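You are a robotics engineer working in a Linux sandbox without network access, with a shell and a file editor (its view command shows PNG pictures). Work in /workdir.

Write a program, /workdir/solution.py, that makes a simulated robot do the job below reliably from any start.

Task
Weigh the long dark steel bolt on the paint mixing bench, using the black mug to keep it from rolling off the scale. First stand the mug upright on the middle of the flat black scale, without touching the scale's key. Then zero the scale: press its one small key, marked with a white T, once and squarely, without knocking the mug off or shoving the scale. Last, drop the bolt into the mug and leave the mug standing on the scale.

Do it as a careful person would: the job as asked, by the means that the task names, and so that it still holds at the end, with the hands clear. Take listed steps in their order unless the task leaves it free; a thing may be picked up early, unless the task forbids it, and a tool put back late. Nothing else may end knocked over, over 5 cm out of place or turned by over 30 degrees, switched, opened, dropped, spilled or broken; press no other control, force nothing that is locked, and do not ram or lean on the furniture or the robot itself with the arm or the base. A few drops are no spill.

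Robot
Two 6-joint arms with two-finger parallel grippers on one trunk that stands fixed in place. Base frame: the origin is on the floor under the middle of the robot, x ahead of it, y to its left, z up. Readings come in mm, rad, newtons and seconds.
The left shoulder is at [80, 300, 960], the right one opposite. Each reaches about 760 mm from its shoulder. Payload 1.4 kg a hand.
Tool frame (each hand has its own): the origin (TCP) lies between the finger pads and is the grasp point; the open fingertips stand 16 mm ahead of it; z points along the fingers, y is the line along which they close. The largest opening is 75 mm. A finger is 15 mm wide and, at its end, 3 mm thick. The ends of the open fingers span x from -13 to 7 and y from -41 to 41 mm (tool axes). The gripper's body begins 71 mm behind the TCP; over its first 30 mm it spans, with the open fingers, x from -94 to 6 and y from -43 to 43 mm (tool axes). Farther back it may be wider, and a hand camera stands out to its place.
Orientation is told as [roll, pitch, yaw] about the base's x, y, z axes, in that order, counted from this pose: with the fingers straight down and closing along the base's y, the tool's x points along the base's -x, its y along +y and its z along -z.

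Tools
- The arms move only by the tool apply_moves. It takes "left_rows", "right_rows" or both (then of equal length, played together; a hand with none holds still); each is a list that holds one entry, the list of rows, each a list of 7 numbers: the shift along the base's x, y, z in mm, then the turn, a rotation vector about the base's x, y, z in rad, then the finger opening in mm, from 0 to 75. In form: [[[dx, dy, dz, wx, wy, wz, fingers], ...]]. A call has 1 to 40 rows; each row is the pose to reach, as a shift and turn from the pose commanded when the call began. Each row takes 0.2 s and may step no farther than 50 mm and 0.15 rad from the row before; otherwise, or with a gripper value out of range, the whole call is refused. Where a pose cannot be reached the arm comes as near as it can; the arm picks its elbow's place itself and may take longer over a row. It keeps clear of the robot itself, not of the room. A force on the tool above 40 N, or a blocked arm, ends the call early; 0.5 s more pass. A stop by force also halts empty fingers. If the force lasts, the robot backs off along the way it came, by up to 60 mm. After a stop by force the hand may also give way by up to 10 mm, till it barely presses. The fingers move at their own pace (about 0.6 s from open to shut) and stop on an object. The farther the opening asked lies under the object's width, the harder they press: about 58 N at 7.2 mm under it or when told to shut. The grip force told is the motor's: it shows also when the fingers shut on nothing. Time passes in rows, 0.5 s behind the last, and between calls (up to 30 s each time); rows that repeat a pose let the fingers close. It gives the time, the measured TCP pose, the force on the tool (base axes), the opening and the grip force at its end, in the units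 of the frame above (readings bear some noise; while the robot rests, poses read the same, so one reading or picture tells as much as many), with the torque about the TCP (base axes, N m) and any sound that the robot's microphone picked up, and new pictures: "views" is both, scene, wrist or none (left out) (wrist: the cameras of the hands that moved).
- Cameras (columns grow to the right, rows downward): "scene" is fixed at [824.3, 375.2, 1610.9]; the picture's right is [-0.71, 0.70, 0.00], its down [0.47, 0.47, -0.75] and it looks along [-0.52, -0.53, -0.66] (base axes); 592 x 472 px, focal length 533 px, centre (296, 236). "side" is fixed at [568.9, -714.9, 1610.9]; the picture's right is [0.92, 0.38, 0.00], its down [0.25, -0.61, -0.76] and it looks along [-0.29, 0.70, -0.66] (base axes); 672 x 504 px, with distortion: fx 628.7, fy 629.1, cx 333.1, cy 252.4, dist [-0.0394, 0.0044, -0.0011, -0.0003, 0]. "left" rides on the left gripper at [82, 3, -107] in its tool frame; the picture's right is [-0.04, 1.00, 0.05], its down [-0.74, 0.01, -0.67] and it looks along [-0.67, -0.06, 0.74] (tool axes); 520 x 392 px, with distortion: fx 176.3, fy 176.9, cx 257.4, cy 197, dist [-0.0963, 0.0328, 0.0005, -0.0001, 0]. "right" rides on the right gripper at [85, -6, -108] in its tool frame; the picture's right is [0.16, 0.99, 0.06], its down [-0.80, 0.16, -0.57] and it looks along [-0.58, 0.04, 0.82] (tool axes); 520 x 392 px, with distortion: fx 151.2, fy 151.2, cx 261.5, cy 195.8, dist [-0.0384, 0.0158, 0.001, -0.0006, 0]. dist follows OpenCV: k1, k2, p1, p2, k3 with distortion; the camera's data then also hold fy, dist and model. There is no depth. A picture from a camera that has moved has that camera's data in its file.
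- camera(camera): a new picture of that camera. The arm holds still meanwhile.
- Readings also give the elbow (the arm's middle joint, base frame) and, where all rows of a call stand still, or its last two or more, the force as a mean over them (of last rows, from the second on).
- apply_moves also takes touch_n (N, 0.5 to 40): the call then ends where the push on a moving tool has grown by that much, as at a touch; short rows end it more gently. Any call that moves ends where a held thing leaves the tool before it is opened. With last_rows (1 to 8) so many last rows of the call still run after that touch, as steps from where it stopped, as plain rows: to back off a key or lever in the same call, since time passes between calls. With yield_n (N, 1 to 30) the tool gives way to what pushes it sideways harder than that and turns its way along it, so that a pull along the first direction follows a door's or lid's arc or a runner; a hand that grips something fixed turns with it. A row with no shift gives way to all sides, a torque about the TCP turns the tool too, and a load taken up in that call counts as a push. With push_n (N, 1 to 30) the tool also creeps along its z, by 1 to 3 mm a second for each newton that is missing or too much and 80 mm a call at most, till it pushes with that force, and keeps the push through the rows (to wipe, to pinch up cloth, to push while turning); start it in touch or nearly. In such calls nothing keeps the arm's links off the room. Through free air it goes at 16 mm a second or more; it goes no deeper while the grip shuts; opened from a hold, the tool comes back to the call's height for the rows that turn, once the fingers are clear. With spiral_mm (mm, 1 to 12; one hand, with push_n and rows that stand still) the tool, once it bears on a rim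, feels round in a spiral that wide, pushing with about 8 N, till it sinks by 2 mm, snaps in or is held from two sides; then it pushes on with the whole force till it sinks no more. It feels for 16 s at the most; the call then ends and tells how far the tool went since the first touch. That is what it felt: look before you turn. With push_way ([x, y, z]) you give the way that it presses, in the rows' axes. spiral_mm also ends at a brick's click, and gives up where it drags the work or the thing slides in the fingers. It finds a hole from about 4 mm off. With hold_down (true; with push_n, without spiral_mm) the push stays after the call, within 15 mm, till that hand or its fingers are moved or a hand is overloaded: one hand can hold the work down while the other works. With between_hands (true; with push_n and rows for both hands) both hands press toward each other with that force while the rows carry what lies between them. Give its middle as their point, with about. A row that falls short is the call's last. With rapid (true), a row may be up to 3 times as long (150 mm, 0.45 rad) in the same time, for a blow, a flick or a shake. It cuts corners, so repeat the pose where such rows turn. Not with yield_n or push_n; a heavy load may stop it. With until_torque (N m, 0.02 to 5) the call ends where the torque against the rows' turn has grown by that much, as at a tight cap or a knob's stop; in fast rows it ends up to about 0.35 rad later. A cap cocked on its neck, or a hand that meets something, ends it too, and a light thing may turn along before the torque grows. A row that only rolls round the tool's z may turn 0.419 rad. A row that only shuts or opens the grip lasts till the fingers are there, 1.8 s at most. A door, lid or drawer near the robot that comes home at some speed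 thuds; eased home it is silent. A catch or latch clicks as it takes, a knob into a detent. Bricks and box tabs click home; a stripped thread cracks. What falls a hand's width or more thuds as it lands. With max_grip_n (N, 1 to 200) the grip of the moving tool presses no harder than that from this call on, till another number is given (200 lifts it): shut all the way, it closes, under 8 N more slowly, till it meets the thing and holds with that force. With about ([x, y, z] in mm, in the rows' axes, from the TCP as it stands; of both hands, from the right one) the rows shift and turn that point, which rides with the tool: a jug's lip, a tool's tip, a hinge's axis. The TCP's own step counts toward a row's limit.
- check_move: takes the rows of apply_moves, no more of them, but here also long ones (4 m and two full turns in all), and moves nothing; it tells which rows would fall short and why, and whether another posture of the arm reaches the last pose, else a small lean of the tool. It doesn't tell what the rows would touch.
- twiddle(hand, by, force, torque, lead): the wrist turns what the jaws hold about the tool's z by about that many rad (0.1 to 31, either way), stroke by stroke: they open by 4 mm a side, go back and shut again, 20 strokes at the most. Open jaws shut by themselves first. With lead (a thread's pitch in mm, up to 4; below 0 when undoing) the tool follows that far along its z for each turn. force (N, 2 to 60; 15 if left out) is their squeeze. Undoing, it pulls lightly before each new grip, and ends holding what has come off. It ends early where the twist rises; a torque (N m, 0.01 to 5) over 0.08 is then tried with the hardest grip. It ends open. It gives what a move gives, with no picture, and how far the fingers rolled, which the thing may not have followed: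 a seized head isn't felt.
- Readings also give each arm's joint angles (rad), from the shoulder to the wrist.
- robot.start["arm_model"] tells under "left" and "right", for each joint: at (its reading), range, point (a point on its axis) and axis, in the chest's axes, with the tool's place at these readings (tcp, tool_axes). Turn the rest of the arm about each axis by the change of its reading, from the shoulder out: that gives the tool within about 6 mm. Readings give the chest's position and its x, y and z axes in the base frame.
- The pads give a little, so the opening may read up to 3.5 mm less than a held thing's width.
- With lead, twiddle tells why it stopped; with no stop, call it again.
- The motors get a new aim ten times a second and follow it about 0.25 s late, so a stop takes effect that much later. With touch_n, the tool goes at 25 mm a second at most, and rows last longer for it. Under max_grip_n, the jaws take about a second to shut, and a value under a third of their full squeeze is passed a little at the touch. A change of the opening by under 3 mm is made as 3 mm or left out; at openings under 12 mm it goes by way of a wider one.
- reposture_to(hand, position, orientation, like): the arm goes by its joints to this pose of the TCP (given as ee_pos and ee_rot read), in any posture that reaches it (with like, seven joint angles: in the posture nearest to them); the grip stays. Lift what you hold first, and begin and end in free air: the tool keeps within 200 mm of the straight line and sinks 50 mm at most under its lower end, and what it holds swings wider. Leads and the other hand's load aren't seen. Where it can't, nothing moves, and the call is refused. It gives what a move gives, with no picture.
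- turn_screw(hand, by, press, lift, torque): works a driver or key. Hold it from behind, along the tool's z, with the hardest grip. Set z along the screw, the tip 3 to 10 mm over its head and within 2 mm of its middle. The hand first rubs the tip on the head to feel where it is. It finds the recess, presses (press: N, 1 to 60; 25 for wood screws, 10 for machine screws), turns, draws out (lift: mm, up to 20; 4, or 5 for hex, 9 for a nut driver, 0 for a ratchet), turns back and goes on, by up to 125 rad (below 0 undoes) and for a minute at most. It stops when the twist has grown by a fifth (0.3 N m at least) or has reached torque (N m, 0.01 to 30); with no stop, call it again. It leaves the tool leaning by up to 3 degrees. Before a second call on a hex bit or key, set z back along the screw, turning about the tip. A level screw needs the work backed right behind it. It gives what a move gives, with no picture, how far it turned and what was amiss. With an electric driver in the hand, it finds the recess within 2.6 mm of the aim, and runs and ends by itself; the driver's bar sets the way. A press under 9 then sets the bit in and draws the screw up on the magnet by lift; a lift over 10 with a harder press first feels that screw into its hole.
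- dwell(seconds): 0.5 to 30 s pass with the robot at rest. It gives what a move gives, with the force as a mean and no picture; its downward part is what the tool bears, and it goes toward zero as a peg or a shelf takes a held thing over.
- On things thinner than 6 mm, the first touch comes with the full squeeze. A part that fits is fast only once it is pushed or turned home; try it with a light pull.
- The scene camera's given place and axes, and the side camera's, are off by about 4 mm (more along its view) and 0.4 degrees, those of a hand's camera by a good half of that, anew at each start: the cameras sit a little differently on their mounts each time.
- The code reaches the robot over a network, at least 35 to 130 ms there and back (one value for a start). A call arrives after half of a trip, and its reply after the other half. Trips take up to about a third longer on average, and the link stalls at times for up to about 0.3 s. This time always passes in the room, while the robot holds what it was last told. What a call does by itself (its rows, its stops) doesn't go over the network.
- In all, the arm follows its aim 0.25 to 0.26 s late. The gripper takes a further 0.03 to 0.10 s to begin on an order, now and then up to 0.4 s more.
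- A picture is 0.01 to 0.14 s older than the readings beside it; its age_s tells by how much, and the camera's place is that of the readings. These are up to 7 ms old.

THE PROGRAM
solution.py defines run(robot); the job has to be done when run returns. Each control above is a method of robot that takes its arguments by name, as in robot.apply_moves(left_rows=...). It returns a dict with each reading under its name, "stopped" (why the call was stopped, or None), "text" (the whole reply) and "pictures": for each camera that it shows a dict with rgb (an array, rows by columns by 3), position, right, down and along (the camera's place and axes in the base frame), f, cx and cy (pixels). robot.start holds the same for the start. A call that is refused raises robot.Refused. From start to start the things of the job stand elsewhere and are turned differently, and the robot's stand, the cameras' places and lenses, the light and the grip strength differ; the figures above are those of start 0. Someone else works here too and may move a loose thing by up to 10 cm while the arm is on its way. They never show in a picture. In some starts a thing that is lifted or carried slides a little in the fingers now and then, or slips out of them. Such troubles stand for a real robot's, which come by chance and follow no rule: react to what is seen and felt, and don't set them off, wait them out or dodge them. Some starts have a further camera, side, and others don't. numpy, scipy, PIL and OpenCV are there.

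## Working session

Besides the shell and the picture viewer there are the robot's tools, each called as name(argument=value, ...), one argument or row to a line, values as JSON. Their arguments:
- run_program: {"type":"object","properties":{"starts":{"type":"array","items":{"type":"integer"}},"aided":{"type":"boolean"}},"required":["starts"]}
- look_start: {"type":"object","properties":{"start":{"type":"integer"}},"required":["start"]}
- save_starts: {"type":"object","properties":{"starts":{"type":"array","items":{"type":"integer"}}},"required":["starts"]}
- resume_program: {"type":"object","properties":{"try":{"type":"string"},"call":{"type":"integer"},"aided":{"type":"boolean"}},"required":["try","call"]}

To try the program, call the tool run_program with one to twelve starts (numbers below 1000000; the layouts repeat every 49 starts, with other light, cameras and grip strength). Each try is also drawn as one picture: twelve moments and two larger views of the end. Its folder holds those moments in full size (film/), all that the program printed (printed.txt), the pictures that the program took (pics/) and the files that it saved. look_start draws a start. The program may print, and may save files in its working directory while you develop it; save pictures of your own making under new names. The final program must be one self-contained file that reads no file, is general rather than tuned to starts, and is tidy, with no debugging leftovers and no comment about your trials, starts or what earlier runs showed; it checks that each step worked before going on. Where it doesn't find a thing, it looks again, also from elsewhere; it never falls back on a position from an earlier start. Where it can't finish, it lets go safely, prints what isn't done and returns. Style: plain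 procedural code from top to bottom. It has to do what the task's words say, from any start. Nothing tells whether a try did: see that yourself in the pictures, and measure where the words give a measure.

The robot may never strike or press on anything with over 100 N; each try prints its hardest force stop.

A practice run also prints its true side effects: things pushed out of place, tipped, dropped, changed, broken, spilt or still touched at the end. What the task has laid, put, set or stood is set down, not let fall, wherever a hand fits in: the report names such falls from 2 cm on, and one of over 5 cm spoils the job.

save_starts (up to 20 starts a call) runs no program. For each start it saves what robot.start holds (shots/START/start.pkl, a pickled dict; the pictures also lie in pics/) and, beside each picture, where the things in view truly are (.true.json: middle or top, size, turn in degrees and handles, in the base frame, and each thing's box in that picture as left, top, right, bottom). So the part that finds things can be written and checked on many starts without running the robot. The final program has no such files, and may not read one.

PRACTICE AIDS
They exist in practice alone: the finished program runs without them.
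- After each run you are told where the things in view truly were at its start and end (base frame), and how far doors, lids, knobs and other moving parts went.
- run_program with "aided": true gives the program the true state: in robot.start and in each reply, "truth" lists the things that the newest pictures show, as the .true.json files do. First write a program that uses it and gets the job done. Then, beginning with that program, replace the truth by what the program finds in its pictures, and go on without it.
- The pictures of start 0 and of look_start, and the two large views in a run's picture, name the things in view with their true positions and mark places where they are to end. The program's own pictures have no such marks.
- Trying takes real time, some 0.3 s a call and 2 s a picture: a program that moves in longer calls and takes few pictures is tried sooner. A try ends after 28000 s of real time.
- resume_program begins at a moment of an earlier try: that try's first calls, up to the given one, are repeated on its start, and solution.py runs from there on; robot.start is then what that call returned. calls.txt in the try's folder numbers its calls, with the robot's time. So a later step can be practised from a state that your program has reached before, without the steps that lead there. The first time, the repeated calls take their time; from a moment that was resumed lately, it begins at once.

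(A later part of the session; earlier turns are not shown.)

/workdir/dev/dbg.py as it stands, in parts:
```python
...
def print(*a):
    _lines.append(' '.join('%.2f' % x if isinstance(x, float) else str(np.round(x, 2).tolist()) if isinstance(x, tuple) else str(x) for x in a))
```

run_program(
  starts=[582,6001,6013,6026,6040,7005,7018,7033,8002,8015,8031,8044],
)

```text
start 582: the program ran to its end; ended at 172 s after 135 calls; force stops 0; side effects: none; picture: runs/031_start582/film.png
truly, at the start (base frame, mm): mug middle [576.0, -117.0, 935.0], turned 71.0 degrees; kitchen scale pan top [709.0, 109.0, 906.0], turned -93.0 degrees; kitchen scale tare button middle [602.0, 59.0, 907.0], slid to -0.0 (shut 0.0, open 2.0); twelve mm long bolt middle [591.0, 275.0, 896.0], turned -113.0 degrees; stirring stick middle [624.0, -480.0, 892.0], turned -81.0 degrees; spray gun cup middle [612.0, 514.0, 945.0], turned -105.0 degrees; mixing bench right drawer middle [696.0, -307.0, 748.0], slid to 0.0 (shut 0.0, open 336.0); kitchen scale middle [691.0, 110.0, 897.0], turned -93.0 degrees; mixing bench middle drawer middle [724.0, 316.0, 748.0], slid to 0.0 (shut 0.0, open 336.0); spray gun cup middle [751.0, 508.0, 945.0], turned -106.0 degrees; engine enamel tin middle [628.0, 658.0, 937.0], turned -106.0 degrees
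truly, at the end (base frame, mm): mug middle [713.0, 121.0, 953.0], turned 81.0 degrees; kitchen scale pan top [709.0, 109.0, 906.0], turned -93.0 degrees; kitchen scale tare button middle [602.0, 59.0, 907.0], slid to -0.0 (shut 0.0, open 2.0); twelve mm long bolt middle [711.0, 102.0, 921.0], turned -103.0 degrees; spray gun cup middle [612.0, 514.0, 945.0], turned -105.0 degrees; stirring stick middle [624.0, -480.0, 892.0], turned -81.0 degrees
truly, parts that move: kitchen scale tare button slides from 0 (shut) to 2 (open) mm: -0 at the start, -0 to 2 on the way, -0 at the end; mixing bench right drawer slides from 0 (shut) to 336 (open) mm: 0 at the start, 0 to 0 on the way, 0 at the end; mixing bench middle drawer slides from 0 (shut) to 336 (open) mm: 0 at the start, 0 to 0 on the way, 0 at the end; gun washer start button slides from 0 (shut) to 4 (open) mm: -0 at the start, -0 to -0 on the way, -0 at the end
Done: the bolt is in the mug on the zeroed scale.

start 6001: the program ran to its end; ended at 193 s after 129 calls; force stops 0; side effects: none; picture: runs/031_start6001/film.png
truly, at the start (base frame, mm): mug middle [515.0, -304.0, 918.0], turned -36.0 degrees; kitchen scale pan top [535.0, -134.0, 889.0], turned -91.0 degrees; kitchen scale tare button middle [430.0, -186.0, 890.0], slid to -0.0 (shut 0.0, open 2.0); twelve mm long bolt middle [478.0, 123.0, 879.0], turned -43.0 degrees; engine enamel tin middle [444.0, 414.0, 920.0], turned -105.0 degrees; spray gun cup middle [430.0, 269.0, 928.0], turned -104.0 degrees; engine enamel tin middle [437.0, 560.0, 920.0], turned -83.0 degrees; kitchen scale middle [517.0, -133.0, 880.0], turned -91.0 degrees; mixing bench right drawer middle [535.0, -368.0, 731.0], slid to 0.0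 (shut 0.0, open 336.0); stirring stick middle [498.0, -511.0, 875.0], turned -28.0 degrees; spray gun cup middle [570.0, 266.0, 928.0], turned -105.0 degrees; mixing bench middle drawer middle [551.0, 255.0, 731.0], slid to 0.0 (shut 0.0, open 336.0); underseal tin middle [445.0, 711.0, 920.0], turned -105.0 degrees; gun washer start button middle [675.0, 452.0, 941.0], slid to -0.0 (shut 0.0, open 4.0); gun washer air valve middle [652.0, 630.0, 931.0], turned to -0.0 degrees (shut 0.0, open 90.0); mixing cup middle [681.0, -542.0, 926.0], turned -41.0 degrees
truly, at the end (base frame, mm): mug middle [547.0, -130.0, 936.0], turned -3.0 degrees; kitchen scale pan top [535.0, -134.0, 889.0], turned -91.0 degrees; kitchen scale tare button middle [430.0, -186.0, 890.0], slid to -0.0 (shut 0.0, open 2.0); twelve mm long bolt middle [521.0, -112.0, 928.0], turned 136.0 degrees; engine enamel tin middle [444.0, 414.0, 920.0], turned -105.0 degrees; engine enamel tin middle [437.0, 560.0, 920.0], turned -83.0 degrees; spray gun cup middle [430.0, 269.0, 928.0], turned -104.0 degrees; stirring stick middle [498.0, -511.0, 875.0], turned -28.0 degrees; spray gun cup middle [570.0, 266.0, 928.0], turned -105.0 degrees; gun washer start button middle [675.0, 452.0, 941.0], slid to -0.0 (shut 0.0, open 4.0); mixing bench right drawer middle [535.0, -368.0, 731.0], slid to 0.0 (shut 0.0, open 336.0)
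truly, parts that move: kitchen scale tare button slides from 0 (shut) to 2 (open) mm: -0 at the start, -0 to 2 on the way, -0 at the end; mixing bench right drawer slides from 0 (shut) to 336 (open) mm: 0 at the start, 0 to 0 on the way, 0 at the end; mixing bench middle drawer slides from 0 (shut) to 336 (open) mm: 0 at the start, 0 to 0 on the way, 0 at the end; gun washer start button slides from 0 (shut) to 4 (open) mm: -0 at the start, -0 to -0 on the way, -0 at the end; gun washer air valve turns from 0 (shut) to 90 (open) degrees: -0 at the start, -0 to -0 on the way, -0 at the end
Done: the bolt is in the mug on the zeroed scale.

start 6013: the program ran to its end; ended at 208 s after 141 calls; force stops 0; side effects: none; picture: runs/031_start6013/film.png
truly, at the start (base frame, mm): mug middle [528.0, -346.0, 927.0], turned 46.0 degrees; kitchen scale pan top [488.0, -149.0, 898.0], turned -95.0 degrees; kitchen scale tare button middle [379.0, -196.0, 899.0], slid to -0.0 (shut 0.0, open 2.0); twelve mm long bolt middle [400.0, 33.0, 888.0], turned -19.0 degrees; spray gun cup middle [406.0, 259.0, 937.0], turned -107.0 degrees; engine enamel tin middle [428.0, 402.0, 929.0], turned -108.0 degrees; stirring stick middle [416.0, -560.0, 884.0], turned -89.0 degrees; spray gun cup middle [546.0, 247.0, 937.0], turned -108.0 degrees; engine enamel tin middle [429.0, 549.0, 929.0], turned -87.0 degrees; mixing cup middle [597.0, -464.0, 935.0], turned -73.0 degrees; mixing bench middle drawer middle [525.0, 222.0, 740.0], slid to 0.0 (shut 0.0, open 336.0); mixing bench right drawer middle [473.0, -399.0, 740.0], slid to 0.0 (shut 0.0, open 336.0); gun washer start button middle [659.0, 411.0, 950.0], slid to -0.0 (shut 0.0, open 4.0); kitchen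 scale middle [470.0, -148.0, 889.0], turned -95.0 degrees; underseal tin middle [446.0, 699.0, 929.0], turned -109.0 degrees
truly, at the end (base frame, mm): mug middle [489.0, -131.0, 945.0], turned 69.0 degrees; kitchen scale pan top [488.0, -149.0, 898.0], turned -95.0 degrees; kitchen scale tare button middle [379.0, -196.0, 899.0], slid to -0.0 (shut 0.0, open 2.0); twelve mm long bolt middle [491.0, -161.0, 938.0], turned -111.0 degrees; engine enamel tin middle [428.0, 402.0, 929.0], turned -108.0 degrees; engine enamel tin middle [429.0, 549.0, 929.0], turned -87.0 degrees; stirring stick middle [416.0, -560.0, 884.0], turned -89.0 degrees; spray gun cup middle [406.0, 259.0, 937.0], turned -107.0 degrees; underseal tin middle [446.0, 699.0, 929.0], turned -109.0 degrees; mixing cup middle [597.0, -464.0, 935.0], turned -73.0 degrees; mixing bench right drawer middle [473.0, -399.0, 740.0], slid to 0.0 (shut 0.0, open 336.0); spray gun cup middle [546.0, 247.0, 937.0], turned -108.0 degrees; kitchen scale middle [470.0, -148.0, 889.0], turned -95.0 degrees; gun washer start button middle [659.0, 411.0, 950.0], slid to -0.0 (shut 0.0, open 4.0); gun washer air valve middle [646.0, 591.0, 940.0], turned to -0.0 degrees (shut 0.0, open 90.0); mixing cup middle [624.0, -703.0, 935.0], turned -95.0 degrees
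truly, parts that move: kitchen scale tare button slides from 0 (shut) to 2 (open) mm: -0 at the start, -0 to 2 on the way, -0 at the end; mixing bench middle drawer slides from 0 (shut) to 336 (open) mm: 0 at the start, 0 to 0 on the way, 0 at the end; mixing bench right drawer slides from 0 (shut) to 336 (open) mm: 0 at the start, 0 to 0 on the way, 0 at the end; gun washer start button slides from 0 (shut) to 4 (open) mm: -0 at the start, -0 to -0 on the way, -0 at the end; gun washer air valve turns from 0 (shut) to 90 (open) degrees: -0 at the start, -0 to -0 on the way, -0 at the end
Done: the bolt is in the mug on the zeroed scale.

start 6026: the program ran to its end; ended at 198 s after 137 calls; force stops 0; side effects: none; picture: runs/031_start6026/film.png
truly, at the start (base frame, mm): mug middle [565.0, -255.0, 923.0], turned -76.0 degrees; kitchen scale pan top [524.0, -67.0, 894.0], turned -93.0 degrees; kitchen scale tare button middle [417.0, -116.0, 895.0], slid to -0.0 (shut 0.0, open 2.0); twelve mm long bolt middle [557.0, 55.0, 884.0], turned -105.0 degrees; spray gun cup middle [432.0, 340.0, 933.0], turned -106.0 degrees; stirring stick middle [441.0, -513.0, 880.0], turned -81.0 degrees; mixing bench right drawer middle [515.0, -340.0, 736.0], slid to 0.0 (shut 0.0, open 336.0); engine enamel tin middle [450.0, 484.0, 925.0], turned -107.0 degrees; spray gun cup middle [572.0, 332.0, 933.0], turned -107.0 degrees; mixing bench middle drawer middle [550.0, 282.0, 736.0], slid to 0.0 (shut 0.0, open 336.0); kitchen scale middle [506.0, -66.0, 885.0], turned -93.0 degrees; engine enamel tin middle [447.0, 631.0, 925.0], turned -85.0 degrees; mixing cup middle [730.0, -402.0, 931.0], turned -72.0 degrees; gun washer start button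 middle [679.0, 475.0, 946.0], slid to -0.0 (shut 0.0, open 4.0)
truly, at the end (base frame, mm): mug middle [532.0, -80.0, 941.0], turned -44.0 degrees; kitchen scale tare button middle [417.0, -116.0, 895.0], slid to -0.0 (shut 0.0, open 2.0); twelve mm long bolt middle [519.0, -69.0, 908.0], turned -127.0 degrees; engine enamel tin middle [450.0, 484.0, 925.0], turned -107.0 degrees; stirring stick middle [441.0, -513.0, 880.0], turned -81.0 degrees; spray gun cup middle [432.0, 340.0, 933.0], turned -106.0 degrees; engine enamel tin middle [447.0, 631.0, 925.0], turned -85.0 degrees; spray gun cup middle [572.0, 332.0, 933.0], turned -107.0 degrees; underseal tin middle [460.0, 781.0, 925.0], turned -107.0 degrees; mixing bench right drawer middle [515.0, -340.0, 736.0], slid to 0.0 (shut 0.0, open 336.0); gun washer start button middle [679.0, 475.0, 946.0], slid to -0.0 (shut 0.0, open 4.0)
truly, parts that move: kitchen scale tare button slides from 0 (shut) to 2 (open) mm: -0 at the start, -0 to 2 on the way, -0 at the end; mixing bench right drawer slides from 0 (shut) to 336 (open) mm: 0 at the start, 0 to 0 on the way, 0 at the end; mixing bench middle drawer slides from 0 (shut) to 336 (open) mm: 0 at the start, 0 to 0 on the way, 0 at the end; gun washer start button slides from 0 (shut) to 4 (open) mm: -0 at the start, -0 to -0 on the way, -0 at the end
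Done: the bolt is in the mug on the zeroed scale.

start 6040: the program ran to its end; ended at 185 s after 130 calls; force stops 0; side effects: none; picture: runs/031_start6040/film.png
truly, at the start (base frame, mm): mug middle [432.0, -337.0, 927.0], turned 139.0 degrees; kitchen scale pan top [548.0, -96.0, 898.0], turned -88.0 degrees; kitchen scale tare button middle [446.0, -155.0, 899.0], slid to -0.0 (shut 0.0, open 2.0); twelve mm long bolt middle [508.0, 54.0, 888.0], turned 54.0 degrees; spray gun cup middle [445.0, 238.0, 937.0], turned -74.0 degrees; engine enamel tin middle [460.0, 408.0, 929.0], turned -96.0 degrees; mixing bench middle drawer middle [539.0, 282.0, 740.0], slid to 0.0 (shut 0.0, open 336.0); spray gun cup middle [587.0, 309.0, 937.0], turned -119.0 degrees; mixing bench right drawer middle [536.0, -342.0, 740.0], slid to 28.3 (shut 0.0, open 336.0); engine enamel tin middle [404.0, 591.0, 929.0], turned -80.0 degrees; stirring stick middle [562.0, -548.0, 884.0], turned -115.0 degrees; kitchen scale middle [530.0, -96.0, 889.0], turned -88.0 degrees; gun washer start button middle [649.0, 487.0, 950.0], slid to -0.0 (shut 0.0, open 4.0); mixing cup middle [688.0, -403.0, 935.0], turned -97.0 degrees
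truly, at the end (base frame, mm): mug middle [527.0, -89.0, 945.0], turned 158.0 degrees; kitchen scale pan top [548.0, -96.0, 898.0], turned -88.0 degrees; kitchen scale tare button middle [446.0, -155.0, 899.0], slid to -0.0 (shut 0.0, open 2.0); twelve mm long bolt middle [543.0, -95.0, 912.0], turned -68.0 degrees; engine enamel tin middle [460.0, 408.0, 929.0], turned -96.0 degrees; spray gun cup middle [445.0, 238.0, 937.0], turned -74.0 degrees; stirring stick middle [562.0, -548.0, 884.0], turned -115.0 degrees; spray gun cup middle [587.0, 309.0, 937.0], turned -119.0 degrees; gun washer start button middle [649.0, 487.0, 950.0], slid to -0.0 (shut 0.0, open 4.0); mixing bench right drawer middle [536.0, -342.0, 740.0], slid to 28.3 (shut 0.0, open 336.0)
truly, parts that move: kitchen scale tare button slides from 0 (shut) to 2 (open) mm: -0 at the start, -0 to 2 on the way, -0 at the end; mixing bench middle drawer slides from 0 (shut) to 336 (open) mm: 0 at the start, 0 to 0 on the way, 0 at the end; mixing bench right drawer slides from 0 (shut) to 336 (open) mm: 28.3 at the start, 28.3 to 28.3 on the way, 28.3 at the end; gun washer start button slides from 0 (shut) to 4 (open) mm: -0 at the start, -0 to -0 on the way, -0 at the end; gun washer air valve turns from 0 (shut) to 90 (open) degrees: -0 at the start, -0 to -0 on the way, -0 at the end
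Done: the bolt is in the mug on the zeroed scale.

start 7005: the program ran to its end; ended at 183 s after 134 calls; force stops 0; side effects: none; picture: runs/031_start7005/film.png
truly, at the start (base frame, mm): mug middle [572.0, -239.0, 934.0], turned -81.0 degrees; kitchen scale pan top [511.0, -76.0, 904.0], turned -85.0 degrees; kitchen scale tare button middle [412.0, -139.0, 905.0], slid to -0.0 (shut 0.0, open 2.0); twelve mm long bolt middle [536.0, 146.0, 895.0], turned 86.0 degrees; indicator lens middle [386.0, -304.0, 721.0], turned -78.0 degrees; engine enamel tin middle [338.0, 604.0, 935.0], turned -77.0 degrees; engine enamel tin middle [412.0, 443.0, 935.0], turned -86.0 degrees; mixing bench right drawer middle [489.0, -349.0, 747.0], slid to 50.5 (shut 0.0, open 336.0); spray gun cup middle [411.0, 279.0, 944.0], turned -115.0 degrees; kitchen scale middle [493.0, -77.0, 895.0], turned -85.0 degrees; underseal tin middle [329.0, 755.0, 935.0], turned -99.0 degrees; stirring stick middle [516.0, -586.0, 890.0], turned -127.0 degrees; spray gun cup middle [547.0, 334.0, 944.0], turned -71.0 degrees; gun washer start button middle [589.0, 486.0, 956.0], slid to -0.0 (shut 0.0, open 4.0); mixing cup middle [675.0, -354.0, 942.0], turned -119.0 degrees; gun washer air valve middle [546.0, 661.0, 946.0], turned to -0.0 degrees (shut 0.0, open 90.0)
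truly, at the end (base frame, mm): mug middle [519.0, -82.0, 952.0], turned -41.0 degrees; kitchen scale tare button middle [412.0, -139.0, 905.0], slid to -0.0 (shut 0.0, open 2.0); twelve mm long bolt middle [505.0, -70.0, 924.0], turned -62.0 degrees; engine enamel tin middle [338.0, 604.0, 935.0], turned -77.0 degrees; engine enamel tin middle [412.0, 443.0, 935.0], turned -86.0 degrees; underseal tin middle [329.0, 755.0, 935.0], turned -99.0 degrees; spray gun cup middle [411.0, 279.0, 944.0], turned -115.0 degrees; stirring stick middle [516.0, -586.0, 890.0], turned -127.0 degrees; gun washer start button middle [589.0, 486.0, 956.0], slid to -0.0 (shut 0.0, open 4.0); gun washer air valve middle [546.0, 661.0, 946.0], turned to -0.0 degrees (shut 0.0, open 90.0); spray gun cup middle [547.0, 334.0, 944.0], turned -71.0 degrees; indicator lens middle [386.0, -304.0, 721.0], turned -78.0 degrees; mixing bench right drawer middle [489.0, -349.0, 747.0], slid to 50.5 (shut 0.0, open 336.0); underseal tin middle [317.0, 921.0, 935.0], turned -74.0 degrees
truly, parts that move: kitchen scale tare button slides from 0 (shut) to 2 (open) mm: -0 at the start, -0 to 2 on the way, -0 at the end; mixing bench right drawer slides from 0 (shut) to 336 (open) mm: 50.5 at the start, 50.5 to 50.5 on the way, 50.5 at the end; gun washer start button slides from 0 (shut) to 4 (open) mm: -0 at the start, -0 to -0 on the way, -0 at the end; gun washer air valve turns from 0 (shut) to 90 (open) degrees: -0 at the start, -0 to -0 on the way, -0 at the end; mixing bench middle drawer slides from 0 (shut) to 336 (open) mm: 0 at the start, 0 to 0 on the way, 0 at the end; gun washer lid turns from 0 (shut) to 88 (open) degrees: -0 at the start, -0 to -0 on the way, -0 at the end
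Done: the bolt is in the mug on the zeroed scale.

start 7018: the program ran to its end; ended at 188 s after 135 calls; force stops 0; side effects: none; picture: runs/031_start7018/film.png
truly, at the start (base frame, mm): mug middle [459.0, -224.0, 918.0], turned -155.0 degrees; kitchen scale pan top [561.0, -16.0, 889.0], turned -87.0 degrees; kitchen scale tare button middle [460.0, -76.0, 890.0], slid to -0.0 (shut 0.0, open 2.0); twelve mm long bolt middle [609.0, 237.0, 879.0], turned 107.0 degrees; spray gun cup middle [429.0, 380.0, 928.0], turned -100.0 degrees; stirring stick middle [524.0, -479.0, 875.0], turned -75.0 degrees; spray gun cup middle [569.0, 385.0, 928.0], turned -101.0 degrees; mixing bench middle drawer middle [553.0, 323.0, 731.0], slid to 0.0 (shut 0.0, open 336.0); engine enamel tin middle [432.0, 525.0, 920.0], turned -101.0 degrees; mixing bench right drawer middle [580.0, -300.0, 731.0], slid to 0.0 (shut 0.0, open 336.0); kitchen scale middle [543.0, -17.0, 880.0], turned -87.0 degrees; mixing cup middle [734.0, -312.0, 926.0], turned -116.0 degrees; engine enamel tin middle [415.0, 670.0, 920.0], turned -79.0 degrees
truly, at the end (base frame, mm): mug middle [552.0, -29.0, 936.0], turned -116.0 degrees; kitchen scale tare button middle [460.0, -76.0, 890.0], slid to -0.0 (shut 0.0, open 2.0); twelve mm long bolt middle [559.0, -13.0, 906.0], turned 50.0 degrees; engine enamel tin middle [432.0, 525.0, 920.0], turned -101.0 degrees; spray gun cup middle [429.0, 380.0, 928.0], turned -100.0 degrees; engine enamel tin middle [415.0, 670.0, 920.0], turned -79.0 degrees; stirring stick middle [524.0, -479.0, 875.0], turned -75.0 degrees; spray gun cup middle [569.0, 385.0, 928.0], turned -101.0 degrees; gun washer start button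 middle [662.0, 528.0, 941.0], slid to -0.0 (shut 0.0, open 4.0); gun washer air valve middle [626.0, 704.0, 931.0], turned to -0.0 degrees (shut 0.0, open 90.0)
truly, parts that move: kitchen scale tare button slides from 0 (shut) to 2 (open) mm: -0 at the start, -0 to 2 on the way, -0 at the end; mixing bench middle drawer slides from 0 (shut) to 336 (open) mm: 0 at the start, 0 to 0 on the way, 0 at the end; mixing bench right drawer slides from 0 (shut) to 336 (open) mm: 0 at the start, 0 to 0 on the way, 0 at the end; gun washer start button slides from 0 (shut) to 4 (open) mm: -0 at the start, -0 to -0 on the way, -0 at the end; gun washer air valve turns from 0 (shut) to 90 (open) degrees: -0 at the start, -0 to -0 on the way, -0 at the end; gun washer lid turns from 0 (shut) to 88 (open) degrees: -0 at the start, -0 to -0 on the way, -0 at the end
Done: the bolt is in the mug on the zeroed scale.

start 7033: the program ran to its end; ended at 196 s after 142 calls; force stops 0; side effects: none; picture: runs/031_start7033/film.png
truly, at the start (base frame, mm): mug middle [604.0, -111.0, 936.0], turned -101.0 degrees; kitchen scale pan top [536.0, 57.0, 906.0], turned -84.0 degrees; kitchen scale tare button middle [438.0, -8.0, 907.0], slid to -0.0 (shut 0.0, open 2.0); twelve mm long bolt middle [397.0, 225.0, 897.0], turned -48.0 degrees; spray gun cup middle [380.0, 444.0, 946.0], turned -96.0 degrees; stirring stick middle [526.0, -406.0, 892.0], turned -72.0 degrees; mixing bench middle drawer middle [507.0, 396.0, 749.0], slid to 0.0 (shut 0.0, open 336.0); kitchen scale middle [518.0, 55.0, 897.0], turned -84.0 degrees; spray gun cup middle [520.0, 458.0, 946.0], turned -97.0 degrees; mixing bench right drawer middle [572.0, -224.0, 749.0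], slid to 0.0 (shut 0.0, open 336.0); engine enamel tin middle [375.0, 589.0, 937.0], turned -98.0 degrees; mixing cup middle [666.0, -253.0, 943.0], turned -118.0 degrees
truly, at the end (base frame, mm): mug middle [544.0, 44.0, 954.0], turned -72.0 degrees; kitchen scale pan top [536.0, 57.0, 906.0], turned -84.0 degrees; kitchen scale tare button middle [438.0, -8.0, 907.0], slid to -0.0 (shut 0.0, open 2.0); twelve mm long bolt middle [539.0, 61.0, 921.0], turned -110.0 degrees; spray gun cup middle [380.0, 444.0, 946.0], turned -96.0 degrees; engine enamel tin middle [375.0, 589.0, 937.0], turned -98.0 degrees; spray gun cup middle [520.0, 458.0, 946.0], turned -97.0 degrees; stirring stick middle [526.0, -406.0, 892.0], turned -72.0 degrees; engine enamel tin middle [349.0, 733.0, 937.0], turned -76.0 degrees; gun washer start button middle [604.0, 607.0, 958.0], slid to -0.0 (shut 0.0, open 4.0); mixing bench middle drawer middle [507.0, 396.0, 749.0], slid to 0.0 (shut 0.0, open 336.0)
truly, parts that move: kitchen scale tare button slides from 0 (shut) to 2 (open) mm: -0 at the start, -0 to 0.7 on the way, -0 at the end; mixing bench middle drawer slides from 0 (shut) to 336 (open) mm: 0 at the start, 0 to 0 on the way, 0 at the end; mixing bench right drawer slides from 0 (shut) to 336 (open) mm: 0 at the start, 0 to 0 on the way, 0 at the end; gun washer start button slides from 0 (shut) to 4 (open) mm: -0 at the start, -0 to -0 on the way, -0 at the end
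Done: the bolt is in the mug on the zeroed scale.

start 8002: the program ran to its end; ended at 210 s after 141 calls; force stops 0; side effects: none; picture: runs/031_start8002/film.png
truly, at the start (base frame, mm): mug middle [510.0, -324.0, 918.0], turned 47.0 degrees; kitchen scale pan top [505.0, -81.0, 888.0], turned -89.0 degrees; kitchen scale tare button middle [402.0, -138.0, 889.0], slid to -0.0 (shut 0.0, open 2.0); twelve mm long bolt middle [425.0, 109.0, 878.0], turned -9.0 degrees; spray gun cup middle [440.0, 334.0, 928.0], turned -134.0 degrees; mixing bench middle drawer middle [446.0, 233.0, 730.0], slid to 59.3 (shut 0.0, open 336.0); dull hub cap middle [361.0, 342.0, 706.0], turned -85.0 degrees; stirring stick middle [456.0, -567.0, 874.0], turned -77.0 degrees; engine enamel tin middle [389.0, 461.0, 919.0], turned -102.0 degrees; dull hub cap middle [490.0, 341.0, 706.0], turned -78.0 degrees; dull hub cap middle [357.0, 476.0, 706.0], turned -85.0 degrees; spray gun cup middle [591.0, 322.0, 928.0], turned -141.0 degrees; engine enamel tin middle [375.0, 608.0, 919.0], turned -81.0 degrees; gun washer start button middle [619.0, 436.0, 940.0], slid to -0.0 (shut 0.0, open 4.0); mixing bench right drawer middle [517.0, -390.0, 730.0], slid to 0.0 (shut 0.0, open 336.0); kitchen scale middle [487.0, -82.0, 879.0], turned -89.0 degrees
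truly, at the end (base frame, mm): mug middle [502.0, -64.0, 936.0], turned 85.0 degrees; kitchen scale tare button middle [402.0, -138.0, 889.0], slid to -0.0 (shut 0.0, open 2.0); twelve mm long bolt middle [507.0, -86.0, 925.0], turned -152.0 degrees; engine enamel tin middle [389.0, 461.0, 919.0], turned -102.0 degrees; engine enamel tin middle [375.0, 608.0, 919.0], turned -81.0 degrees; spray gun cup middle [440.0, 334.0, 928.0], turned -134.0 degrees; stirring stick middle [456.0, -567.0, 874.0], turned -77.0 degrees; underseal tin middle [377.0, 759.0, 919.0], turned -103.0 degrees; dull hub cap middle [357.0, 476.0, 706.0], turned -85.0 degrees; gun washer air valve middle [588.0, 613.0, 930.0], turned to -0.0 degrees (shut 0.0, open 90.0); gun washer start button middle [619.0, 436.0, 940.0], slid to -0.0 (shut 0.0, open 4.0); dull hub cap middle [361.0, 342.0, 706.0], turned -85.0 degrees; spray gun cup middle [591.0, 322.0, 928.0], turned -141.0 degrees; mixing bench right drawer middle [517.0, -390.0, 730.0], slid to 0.0 (shut 0.0, open 336.0); mixing bench middle drawer middle [446.0, 233.0, 730.0], slid to 59.3 (shut 0.0, open 336.0); mixing cup middle [681.0, -381.0, 925.0], turned -113.0 degrees
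truly, parts that move: kitchen scale tare button slides from 0 (shut) to 2 (open) mm: -0 at the start, -0 to 2 on the way, -0 at the end; mixing bench middle drawer slides from 0 (shut) to 336 (open) mm: 59.3 at the start, 59.3 to 59.3 on the way, 59.3 at the end; gun washer start button slides from 0 (shut) to 4 (open) mm: -0 at the start, -0 to -0 on the way, -0 at the end; mixing bench right drawer slides from 0 (shut) to 336 (open) mm: 0 at the start, 0 to 0 on the way, 0 at the end; gun washer air valve turns from 0 (shut) to 90 (open) degrees: -0 at the start, -0 to -0 on the way, -0 at the end
Done: the bolt is in the mug on the zeroed scale.

start 8015: the program ran to its end; ended at 196 s after 137 calls; force stops 0; side effects: none; picture: runs/031_start8015/film.png
truly, at the start (base frame, mm): mug middle [491.0, -305.0, 928.0], turned -42.0 degrees; kitchen scale pan top [481.0, -103.0, 898.0], turned -92.0 degrees; kitchen scale tare button middle [375.0, -154.0, 899.0], slid to -0.0 (shut 0.0, open 2.0); twelve mm long bolt middle [423.0, 108.0, 889.0], turned -99.0 degrees; spray gun cup middle [381.0, 301.0, 938.0], turned -104.0 degrees; engine enamel tin middle [397.0, 446.0, 929.0], turned -106.0 degrees; spray gun cup middle [521.0, 296.0, 938.0], turned -106.0 degrees; stirring stick middle [444.0, -518.0, 884.0], turned -76.0 degrees; engine enamel tin middle [391.0, 593.0, 929.0], turned -84.0 degrees; mixing bench middle drawer middle [502.0, 298.0, 741.0], slid to 0.0 (shut 0.0, open 336.0); gun washer start button middle [628.0, 494.0, 950.0], slid to -0.0 (shut 0.0, open 4.0); mixing bench right drawer middle [479.0, -324.0, 741.0], slid to 0.0 (shut 0.0, open 336.0); mixing cup middle [646.0, -428.0, 936.0], turned -131.0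 degrees; kitchen scale middle [463.0, -102.0, 889.0], turned -92.0 degrees
truly, at the end (base frame, mm): mug middle [492.0, -108.0, 946.0], turned -26.0 degrees; kitchen scale tare button middle [375.0, -154.0, 899.0], slid to -0.0 (shut 0.0, open 2.0); twelve mm long bolt middle [476.0, -100.0, 913.0], turned -124.0 degrees; engine enamel tin middle [397.0, 446.0, 929.0], turned -106.0 degrees; engine enamel tin middle [391.0, 593.0, 929.0], turned -84.0 degrees; spray gun cup middle [381.0, 301.0, 938.0], turned -104.0 degrees; stirring stick middle [444.0, -518.0, 884.0], turned -76.0 degrees; underseal tin middle [401.0, 744.0, 929.0], turned -106.0 degrees; spray gun cup middle [521.0, 296.0, 938.0], turned -106.0 degrees; gun washer start button middle [628.0, 494.0, 950.0], slid to -0.0 (shut 0.0, open 4.0); mixing cup middle [646.0, -428.0, 936.0], turned -131.0 degrees; mixing bench right drawer middle [479.0, -324.0, 741.0], slid to 0.0 (shut 0.0, open 336.0); gun washer air valve middle [607.0, 672.0, 940.0], turned to -0.0 degrees (shut 0.0, open 90.0); mixing bench middle drawer middle [502.0, 298.0, 741.0], slid to 0.0 (shut 0.0, open 336.0); mixing cup middle [643.0, -649.0, 936.0], turned -92.0 degrees; kitchen scale middle [463.0, -102.0, 889.0], turned -92.0 degrees
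truly, parts that move: kitchen scale tare button slides from 0 (shut) to 2 (open) mm: -0 at the start, -0 to 2 on the way, -0 at the end; mixing bench middle drawer slides from 0 (shut) to 336 (open) mm: 0 at the start, 0 to 0 on the way, 0 at the end; gun washer start button slides from 0 (shut) to 4 (open) mm: -0 at the start, -0 to -0 on the way, -0 at the end; mixing bench right drawer slides from 0 (shut) to 336 (open) mm: 0 at the start, 0 to 0 on the way, 0 at the end; gun washer air valve turns from 0 (shut) to 90 (open) degrees: -0 at the start, -0 to -0 on the way, -0 at the end
Done: the bolt is in the mug on the zeroed scale.

start 8031: the program ran to its end; ended at 193 s after 138 calls; force stops 0; side effects: none; picture: runs/031_start8031/film.png
truly, at the start (base frame, mm): mug middle [473.0, -321.0, 929.0], turned -120.0 degrees; kitchen scale pan top [491.0, -98.0, 900.0], turned -88.0 degrees; kitchen scale tare button middle [390.0, -157.0, 901.0], slid to -0.0 (shut 0.0, open 2.0); twelve mm long bolt middle [485.0, 165.0, 890.0], turned -80.0 degrees; stirring stick middle [414.0, -481.0, 886.0], turned -63.0 degrees; engine enamel tin middle [366.0, 444.0, 931.0], turned -101.0 degrees; engine enamel tin middle [350.0, 589.0, 931.0], turned -80.0 degrees; spray gun cup middle [362.0, 299.0, 939.0], turned -100.0 degrees; mixing bench right drawer middle [506.0, -320.0, 742.0], slid to 0.0 (shut 0.0, open 336.0); underseal tin middle [348.0, 741.0, 931.0], turned -102.0 degrees; spray gun cup middle [502.0, 303.0, 939.0], turned -101.0 degrees; kitchen scale middle [474.0, -98.0, 891.0], turned -88.0 degrees; gun washer start button middle [594.0, 507.0, 952.0], slid to -0.0 (shut 0.0, open 4.0); gun washer air valve middle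 [559.0, 684.0, 942.0], turned to -0.0 degrees (shut 0.0, open 90.0); mixing bench middle drawer middle [483.0, 303.0, 742.0], slid to 0.0 (shut 0.0, open 336.0); mixing cup middle [700.0, -467.0, 937.0], turned -79.0 degrees
truly, at the end (base frame, mm): mug middle [484.0, -116.0, 947.0], turned -85.0 degrees; kitchen scale tare button middle [390.0, -157.0, 901.0], slid to -0.0 (shut 0.0, open 2.0); twelve mm long bolt middle [483.0, -98.0, 915.0], turned -131.0 degrees; engine enamel tin middle [366.0, 444.0, 931.0], turned -101.0 degrees; engine enamel tin middle [350.0, 589.0, 931.0], turned -80.0 degrees; stirring stick middle [414.0, -481.0, 886.0], turned -63.0 degrees; spray gun cup middle [362.0, 299.0, 939.0], turned -100.0 degrees; spray gun cup middle [502.0, 303.0, 939.0], turned -101.0 degrees; underseal tin middle [348.0, 741.0, 931.0], turned -102.0 degrees; gun washer start button middle [594.0, 507.0, 952.0], slid to -0.0 (shut 0.0, open 4.0); gun washer air valve middle [559.0, 684.0, 942.0], turned to -0.0 degrees (shut 0.0, open 90.0); mixing bench right drawer middle [506.0, -320.0, 742.0], slid to 0.0 (shut 0.0, open 336.0)
truly, parts that move: kitchen scale tare button slides from 0 (shut) to 2 (open) mm: -0 at the start, -0 to 2 on the way, -0 at the end; mixing bench right drawer slides from 0 (shut) to 336 (open) mm: 0 at the start, 0 to 0 on the way, 0 at the end; gun washer start button slides from 0 (shut) to 4 (open) mm: -0 at the start, -0 to -0 on the way, -0 at the end; gun washer air valve turns from 0 (shut) to 90 (open) degrees: -0 at the start, -0 to -0 on the way, -0 at the end; mixing bench middle drawer slides from 0 (shut) to 336 (open) mm: 0 at the start, 0 to 0 on the way, 0 at the end
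Done: the bolt is in the mug on the zeroed scale.

start 8044: the program ran to its end; ended at 196 s after 134 calls; force stops 0; side effects: none; picture: runs/031_start8044/film.png
truly, at the start (base frame, mm): mug middle [438.0, -214.0, 936.0], turned -110.0 degrees; kitchen scale pan top [553.0, 0.0, 906.0], turned -87.0 degrees; kitchen scale tare button middle [453.0, -61.0, 907.0], slid to -0.0 (shut 0.0, open 2.0); twelve mm long bolt middle [611.0, 213.0, 897.0], turned 130.0 degrees; spray gun cup middle [414.0, 393.0, 946.0], turned -99.0 degrees; stirring stick middle [522.0, -450.0, 892.0], turned -75.0 degrees; mixing bench middle drawer middle [538.0, 353.0, 749.0], slid to 0.0 (shut 0.0, open 336.0); spray gun cup middle [554.0, 402.0, 946.0], turned -100.0 degrees; mixing bench right drawer middle [576.0, -269.0, 749.0], slid to 0.0 (shut 0.0, open 336.0); engine enamel tin middle [415.0, 539.0, 937.0], turned -100.0 degrees; kitchen scale middle [535.0, -1.0, 897.0], turned -87.0 degrees; mixing cup middle [676.0, -305.0, 943.0], turned -66.0 degrees; engine enamel tin middle [396.0, 684.0, 937.0], turned -79.0 degrees
truly, at the end (base frame, mm): mug middle [557.0, -18.0, 954.0], turned -78.0 degrees; kitchen scale tare button middle [453.0, -61.0, 907.0], slid to -0.0 (shut 0.0, open 2.0); twelve mm long bolt middle [553.0, 0.0, 921.0], turned 63.0 degrees; engine enamel tin middle [415.0, 539.0, 937.0], turned -100.0 degrees; spray gun cup middle [414.0, 393.0, 946.0], turned -99.0 degrees; engine enamel tin middle [396.0, 684.0, 937.0], turned -79.0 degrees; stirring stick middle [522.0, -450.0, 892.0], turned -75.0 degrees; spray gun cup middle [554.0, 402.0, 946.0], turned -100.0 degrees; underseal tin middle [390.0, 835.0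, 937.0], turned -100.0 degrees; gun washer start button middle [644.0, 560.0, 958.0], slid to -0.0 (shut 0.0, open 4.0)
truly, parts that move: kitchen scale tare button slides from 0 (shut) to 2 (open) mm: -0 at the start, -0 to 2 on the way, -0 at the end; mixing bench middle drawer slides from 0 (shut) to 336 (open) mm: 0 at the start, 0 to 0 on the way, 0 at the end; mixing bench right drawer slides from 0 (shut) to 336 (open) mm: 0 at the start, 0 to 0 on the way, 0 at the end; gun washer start button slides from 0 (shut) to 4 (open) mm: -0 at the start, -0 to -0 on the way, -0 at the end; gun washer air valve turns from 0 (shut) to 90 (open) degrees: -0 at the start, -0 to -0 on the way, -0 at the end
Done: the bolt is in the mug on the zeroed scale.
```

```bash
cd /workdir && cat dev/disp.py; python dev/disp.py '031_*'; for d in runs/031_*; do echo $d clicks=$(grep -ci click $d/calls.txt) thud=$(grep -ci thud $d/calls.txt) left=$(grep -ci "left the tool" $d/calls.txt); done; ls runs/031_start7033; sed -n 1,5p runs/031_start7033/calls.txt | cut -c1-300
```

```text
from logs import *
import sys
rows=[]
for d in [d for p in sys.argv[1:] for d in runs(p)]:
    calls=[l.split()[3] for l in open(d+'/calls.txt') if len(l.split())>3]
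    pics=[p for p in sorted(glob.glob(d+'/pics/*.png')) if '/000_' not in p]
    idx=np.cumsum([k=='camera' for k in calls])-1
    dw=[i for i,k in enumerate(calls) if k=='dwell']
    print(os.path.basename(d),'dwells',dw,'calls',len(calls))
    if not dw: continue
    ims=[]
    for p in (pics[idx[dw[0]]-1],pics[idx[dw[0]+1]],pics[idx[dw[-1]+1]],pics[-1]):
        j=json.load(open(p[:-4]+'.json')); j=j.get('camera',j) if isinstance(j.get('camera'),dict) else j
        rgb=cv2.imread(p)[...,::-1].astype(np.float32)
        v={'name':p.split('_')[-1][:-4],'rgb':rgb,'grey':cv2.GaussianBlur(rgb.mean(2),(0,0),.6)+12,'eye':np.array(j['position'],float),
           'axes':np.array([j['right'],j['down'],j['along']],float).T,'focal':np.array([j['f'],j.get('fy',j['f'])]),'centre':np.array([j['cx'],j['cy']])-.5,'dist':j.get('dist',[0]*5)}
        ims.append(v)
    s=c.search_scale(ims[2]) or c.search_scale(ims[3]) or c.search_scale(ims[1])
    out=[]
    for k,v in enumerate(ims):
        if s is None: out.append(cv2.resize(v['rgb'],(200,130))); continue
        xs,ys,z=(np.linspace(-45,-129,130),np.linspace(62,-68,200),0) if k<3 else (np.linspace(110,-60,130),np.linspace(130,-130,200),50)
        P=c.to_world(s,c.box(xs,ys,(z,)).reshape(130,200,3))
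        out.append(cv2.remap(v['rgb'],c.project(v,P).astype(np.float32),None,cv2.INTER_CUBIC))
    rows.append((np.clip(np.hstack(out),0,255).astype(np.uint8),d.split('start')[1]))
montage([r[0] for r in rows],2,'/workdir/view/a.png',[r[1] for r in rows])
031_start582 dwells [74, 130] calls 135
031_start6001 dwells [68, 123] calls 129
031_start6013 dwells [74, 135] calls 141
031_start6026 dwells [72, 130] calls 137
031_start6040 dwells [70, 124] calls 130
031_start7005 dwells [75, 128] calls 134
031_start7018 dwells [71, 129] calls 135
031_start7033 dwells [77, 137] calls 142
031_start8002 dwells [72, 134] calls 141
031_start8015 dwells [76, 131] calls 137
031_start8031 dwells [69, 130] calls 138
031_start8044 dwells [66, 127] calls 134
runs/031_start582 clicks=0 thud=0 left=0
runs/031_start6001 clicks=0 thud=0 left=0
runs/031_start6013 clicks=0 thud=0 left=0
runs/031_start6026 clicks=0 thud=0 left=0
runs/031_start6040 clicks=0 thud=0 left=0
runs/031_start7005 clicks=0 thud=0 left=0
runs/031_start7018 clicks=0 thud=0 left=0
runs/031_start7033 clicks=0 thud=0 left=0
runs/031_start8002 clicks=0 thud=0 left=0
runs/031_start8015 clicks=0 thud=0 left=0
runs/031_start8031 clicks=0 thud=0 left=0
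runs/031_start8044 clicks=0 thud=0 left=0
calls.txt
film
film.png
pics
printed.txt
solution.py
1 2.6 s apply_moves
2 7.6 s apply_moves
3 10.3 s apply_moves
4 13.9 s apply_moves
5 14.0 s camera
```

View /workdir/view/a.png

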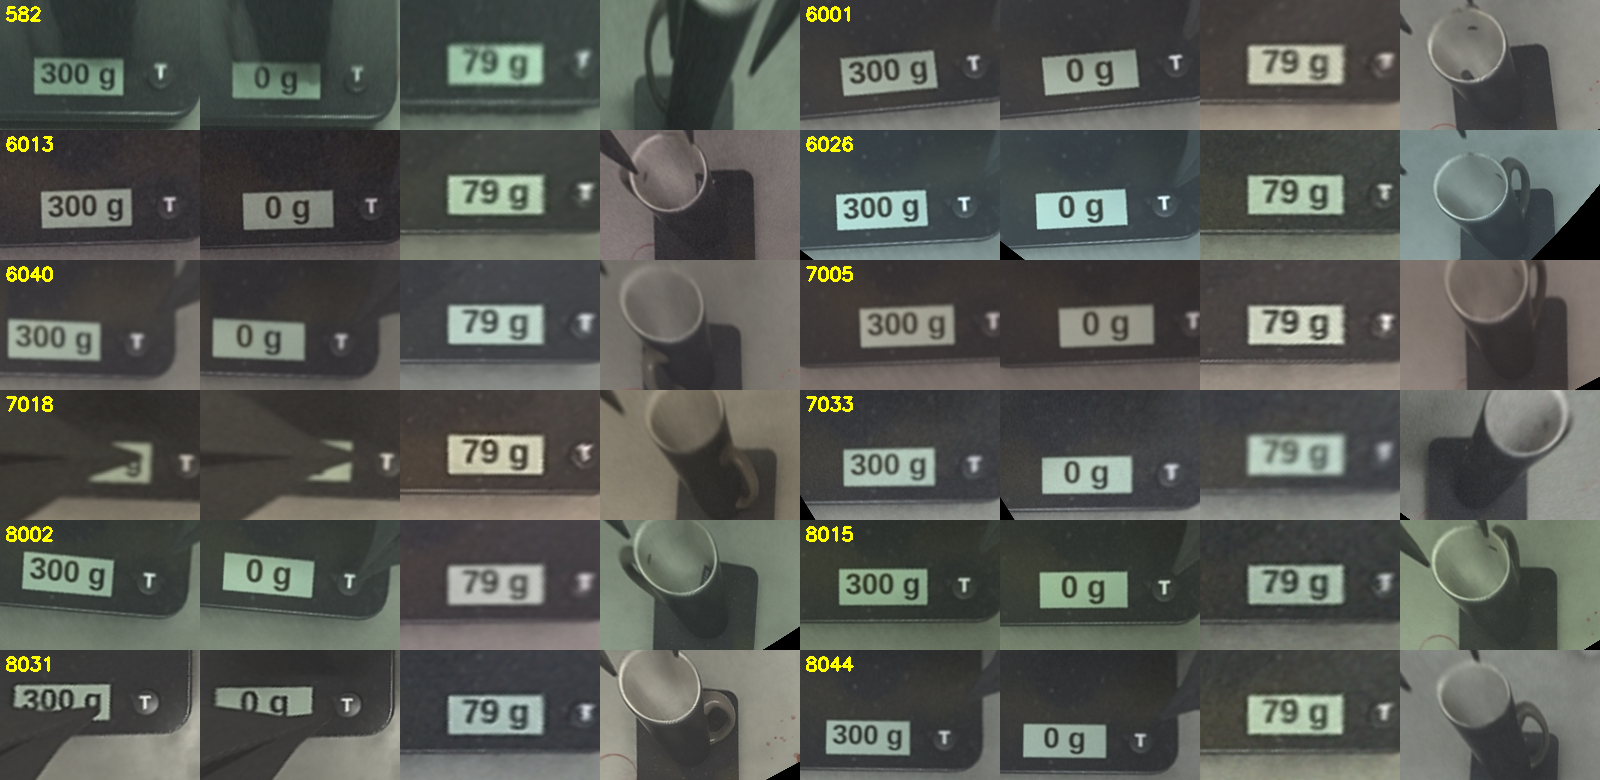

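View /workdir/runs/031_start7033/film.png

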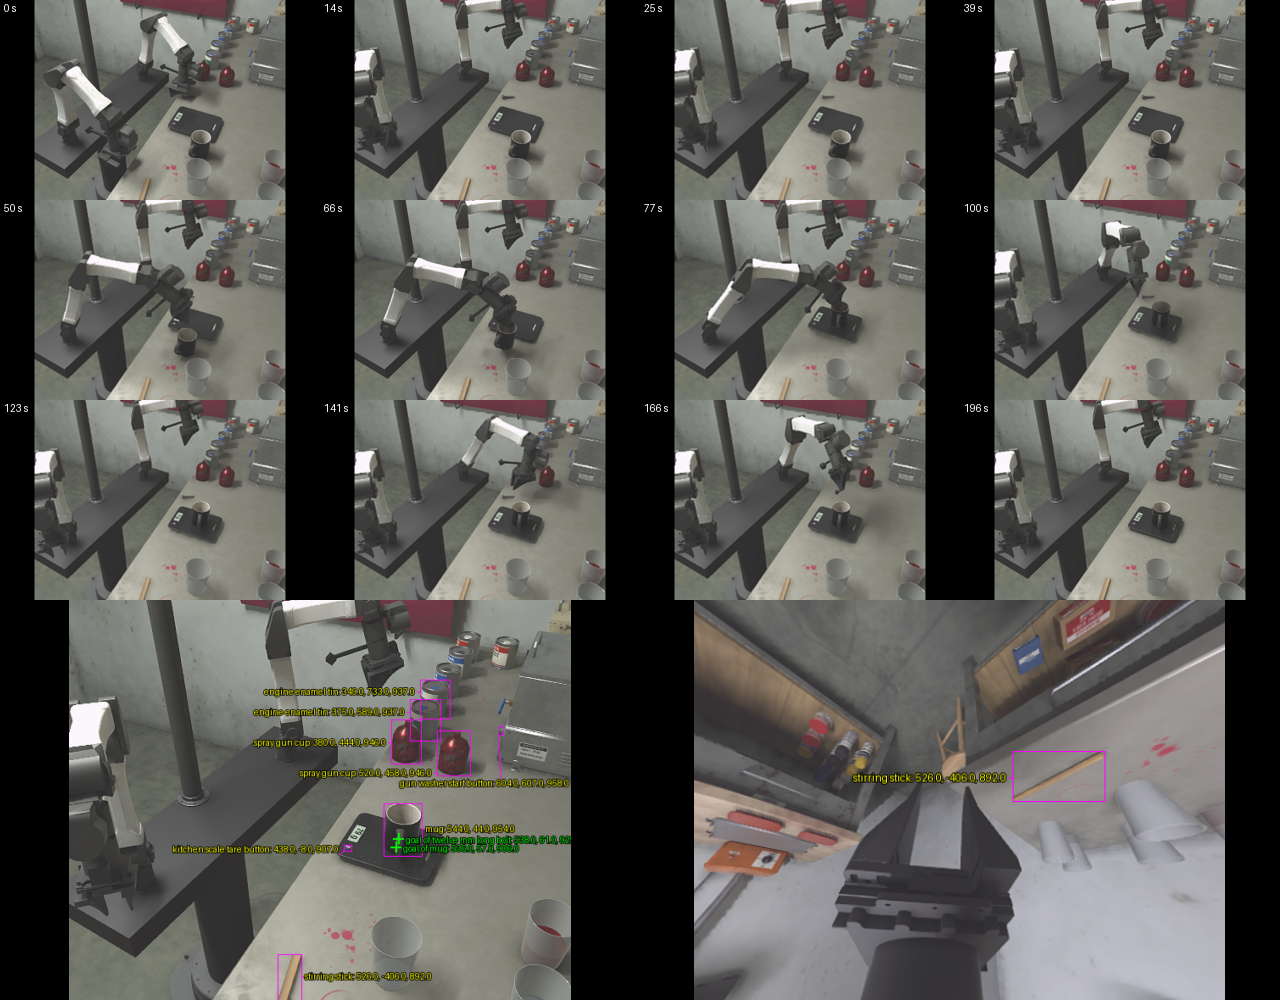

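```bash
cd /workdir && python - <<'E'
import numpy as np
D={582:((713,121),81,(709,109),(711,102)),6001:((547,-130),-3,(535,-134),(521,-112)),6013:((489,-131),69,(488,-149),(491,-161)),
6026:((532,-80),-44,(524,-67),(519,-69)),6040:((527,-89),158,(548,-96),(543,-95)),7005:((519,-82),-41,(511,-76),(505,-70)),
7018:((552,-29),-116,(561,-16),(559,-13)),7033:((544,44),-72,(536,57),(539,61)),8002:((502,-64),85,(505,-81),(507,-86)),
8015:((492,-108),-26,(481,-103),(476,-100)),8031:((484,-116),-85,(491,-98),(483,-98)),8044:((557,-18),-78,(553,0),(553,0))}
for s,(m,a,p,b) in D.items():
    ax=np.array(m)-19*np.array([np.cos(np.radians(a)),np.sin(np.radians(a))])
    print(s,'mug axis off pan middle %.1f'%np.linalg.norm(ax-p),' bolt off mug axis %.1f'%np.linalg.norm(ax-b))
E
cmp solution.py runs/031_start8044/solution.py && echo same-file
grep -nE 'open\(|pickle|truth|#D|imwrite|\.save|print\(' solution.py
python - <<'E'
import ast,collections
t=ast.parse(open('/workdir/solution.py').read())
used=collections.Counter(n.id for n in ast.walk(t) if isinstance(n,ast.Name) and isinstance(n.ctx,ast.Load))
names=[n.name for n in ast.walk(t) if isinstance(n,ast.FunctionDef)]+[x.id for n in t.body if isinstance(n,ast.Assign) for tg in n.targets for x in ast.walk(tg) if isinstance(x,ast.Name)]+[(a.asname or a.name) for n in t.body if isinstance(n,(ast.Import,ast.ImportFrom)) for a in n.names]
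print('unused:',[n for n in names if not used[n]])
E
```

```text
582 mug axis off pan middle 6.8  bolt off mug axis 1.0
6001 mug axis off pan middle 8.6  bolt off mug axis 18.4
6013 mug axis off pan middle 5.8  bolt off mug axis 15.1
6026 mug axis off pan middle 5.7  bolt off mug axis 2.3
6040 mug axis off pan middle 3.4  bolt off mug axis 2.0
7005 mug axis off pan middle 9.1  bolt off mug axis 0.6
7018 mug axis off pan middle 4.1  bolt off mug axis 1.7
7033 mug axis off pan middle 5.5  bolt off mug axis 1.4
8002 mug axis off pan middle 5.0  bolt off mug axis 7.3
8015 mug axis off pan middle 6.9  bolt off mug axis 1.1
8031 mug axis off pan middle 8.7  bolt off mug axis 1.1
8044 mug axis off pan middle 0.6  bolt off mug axis 0.6
same-file
1455:        print("Done: the bolt is in the mug on the zeroed scale.")
1457:        print(f"Not done: {'; '.join(name for _, name in steps)}. Reason: {trouble}.")
unused: ['run']
```

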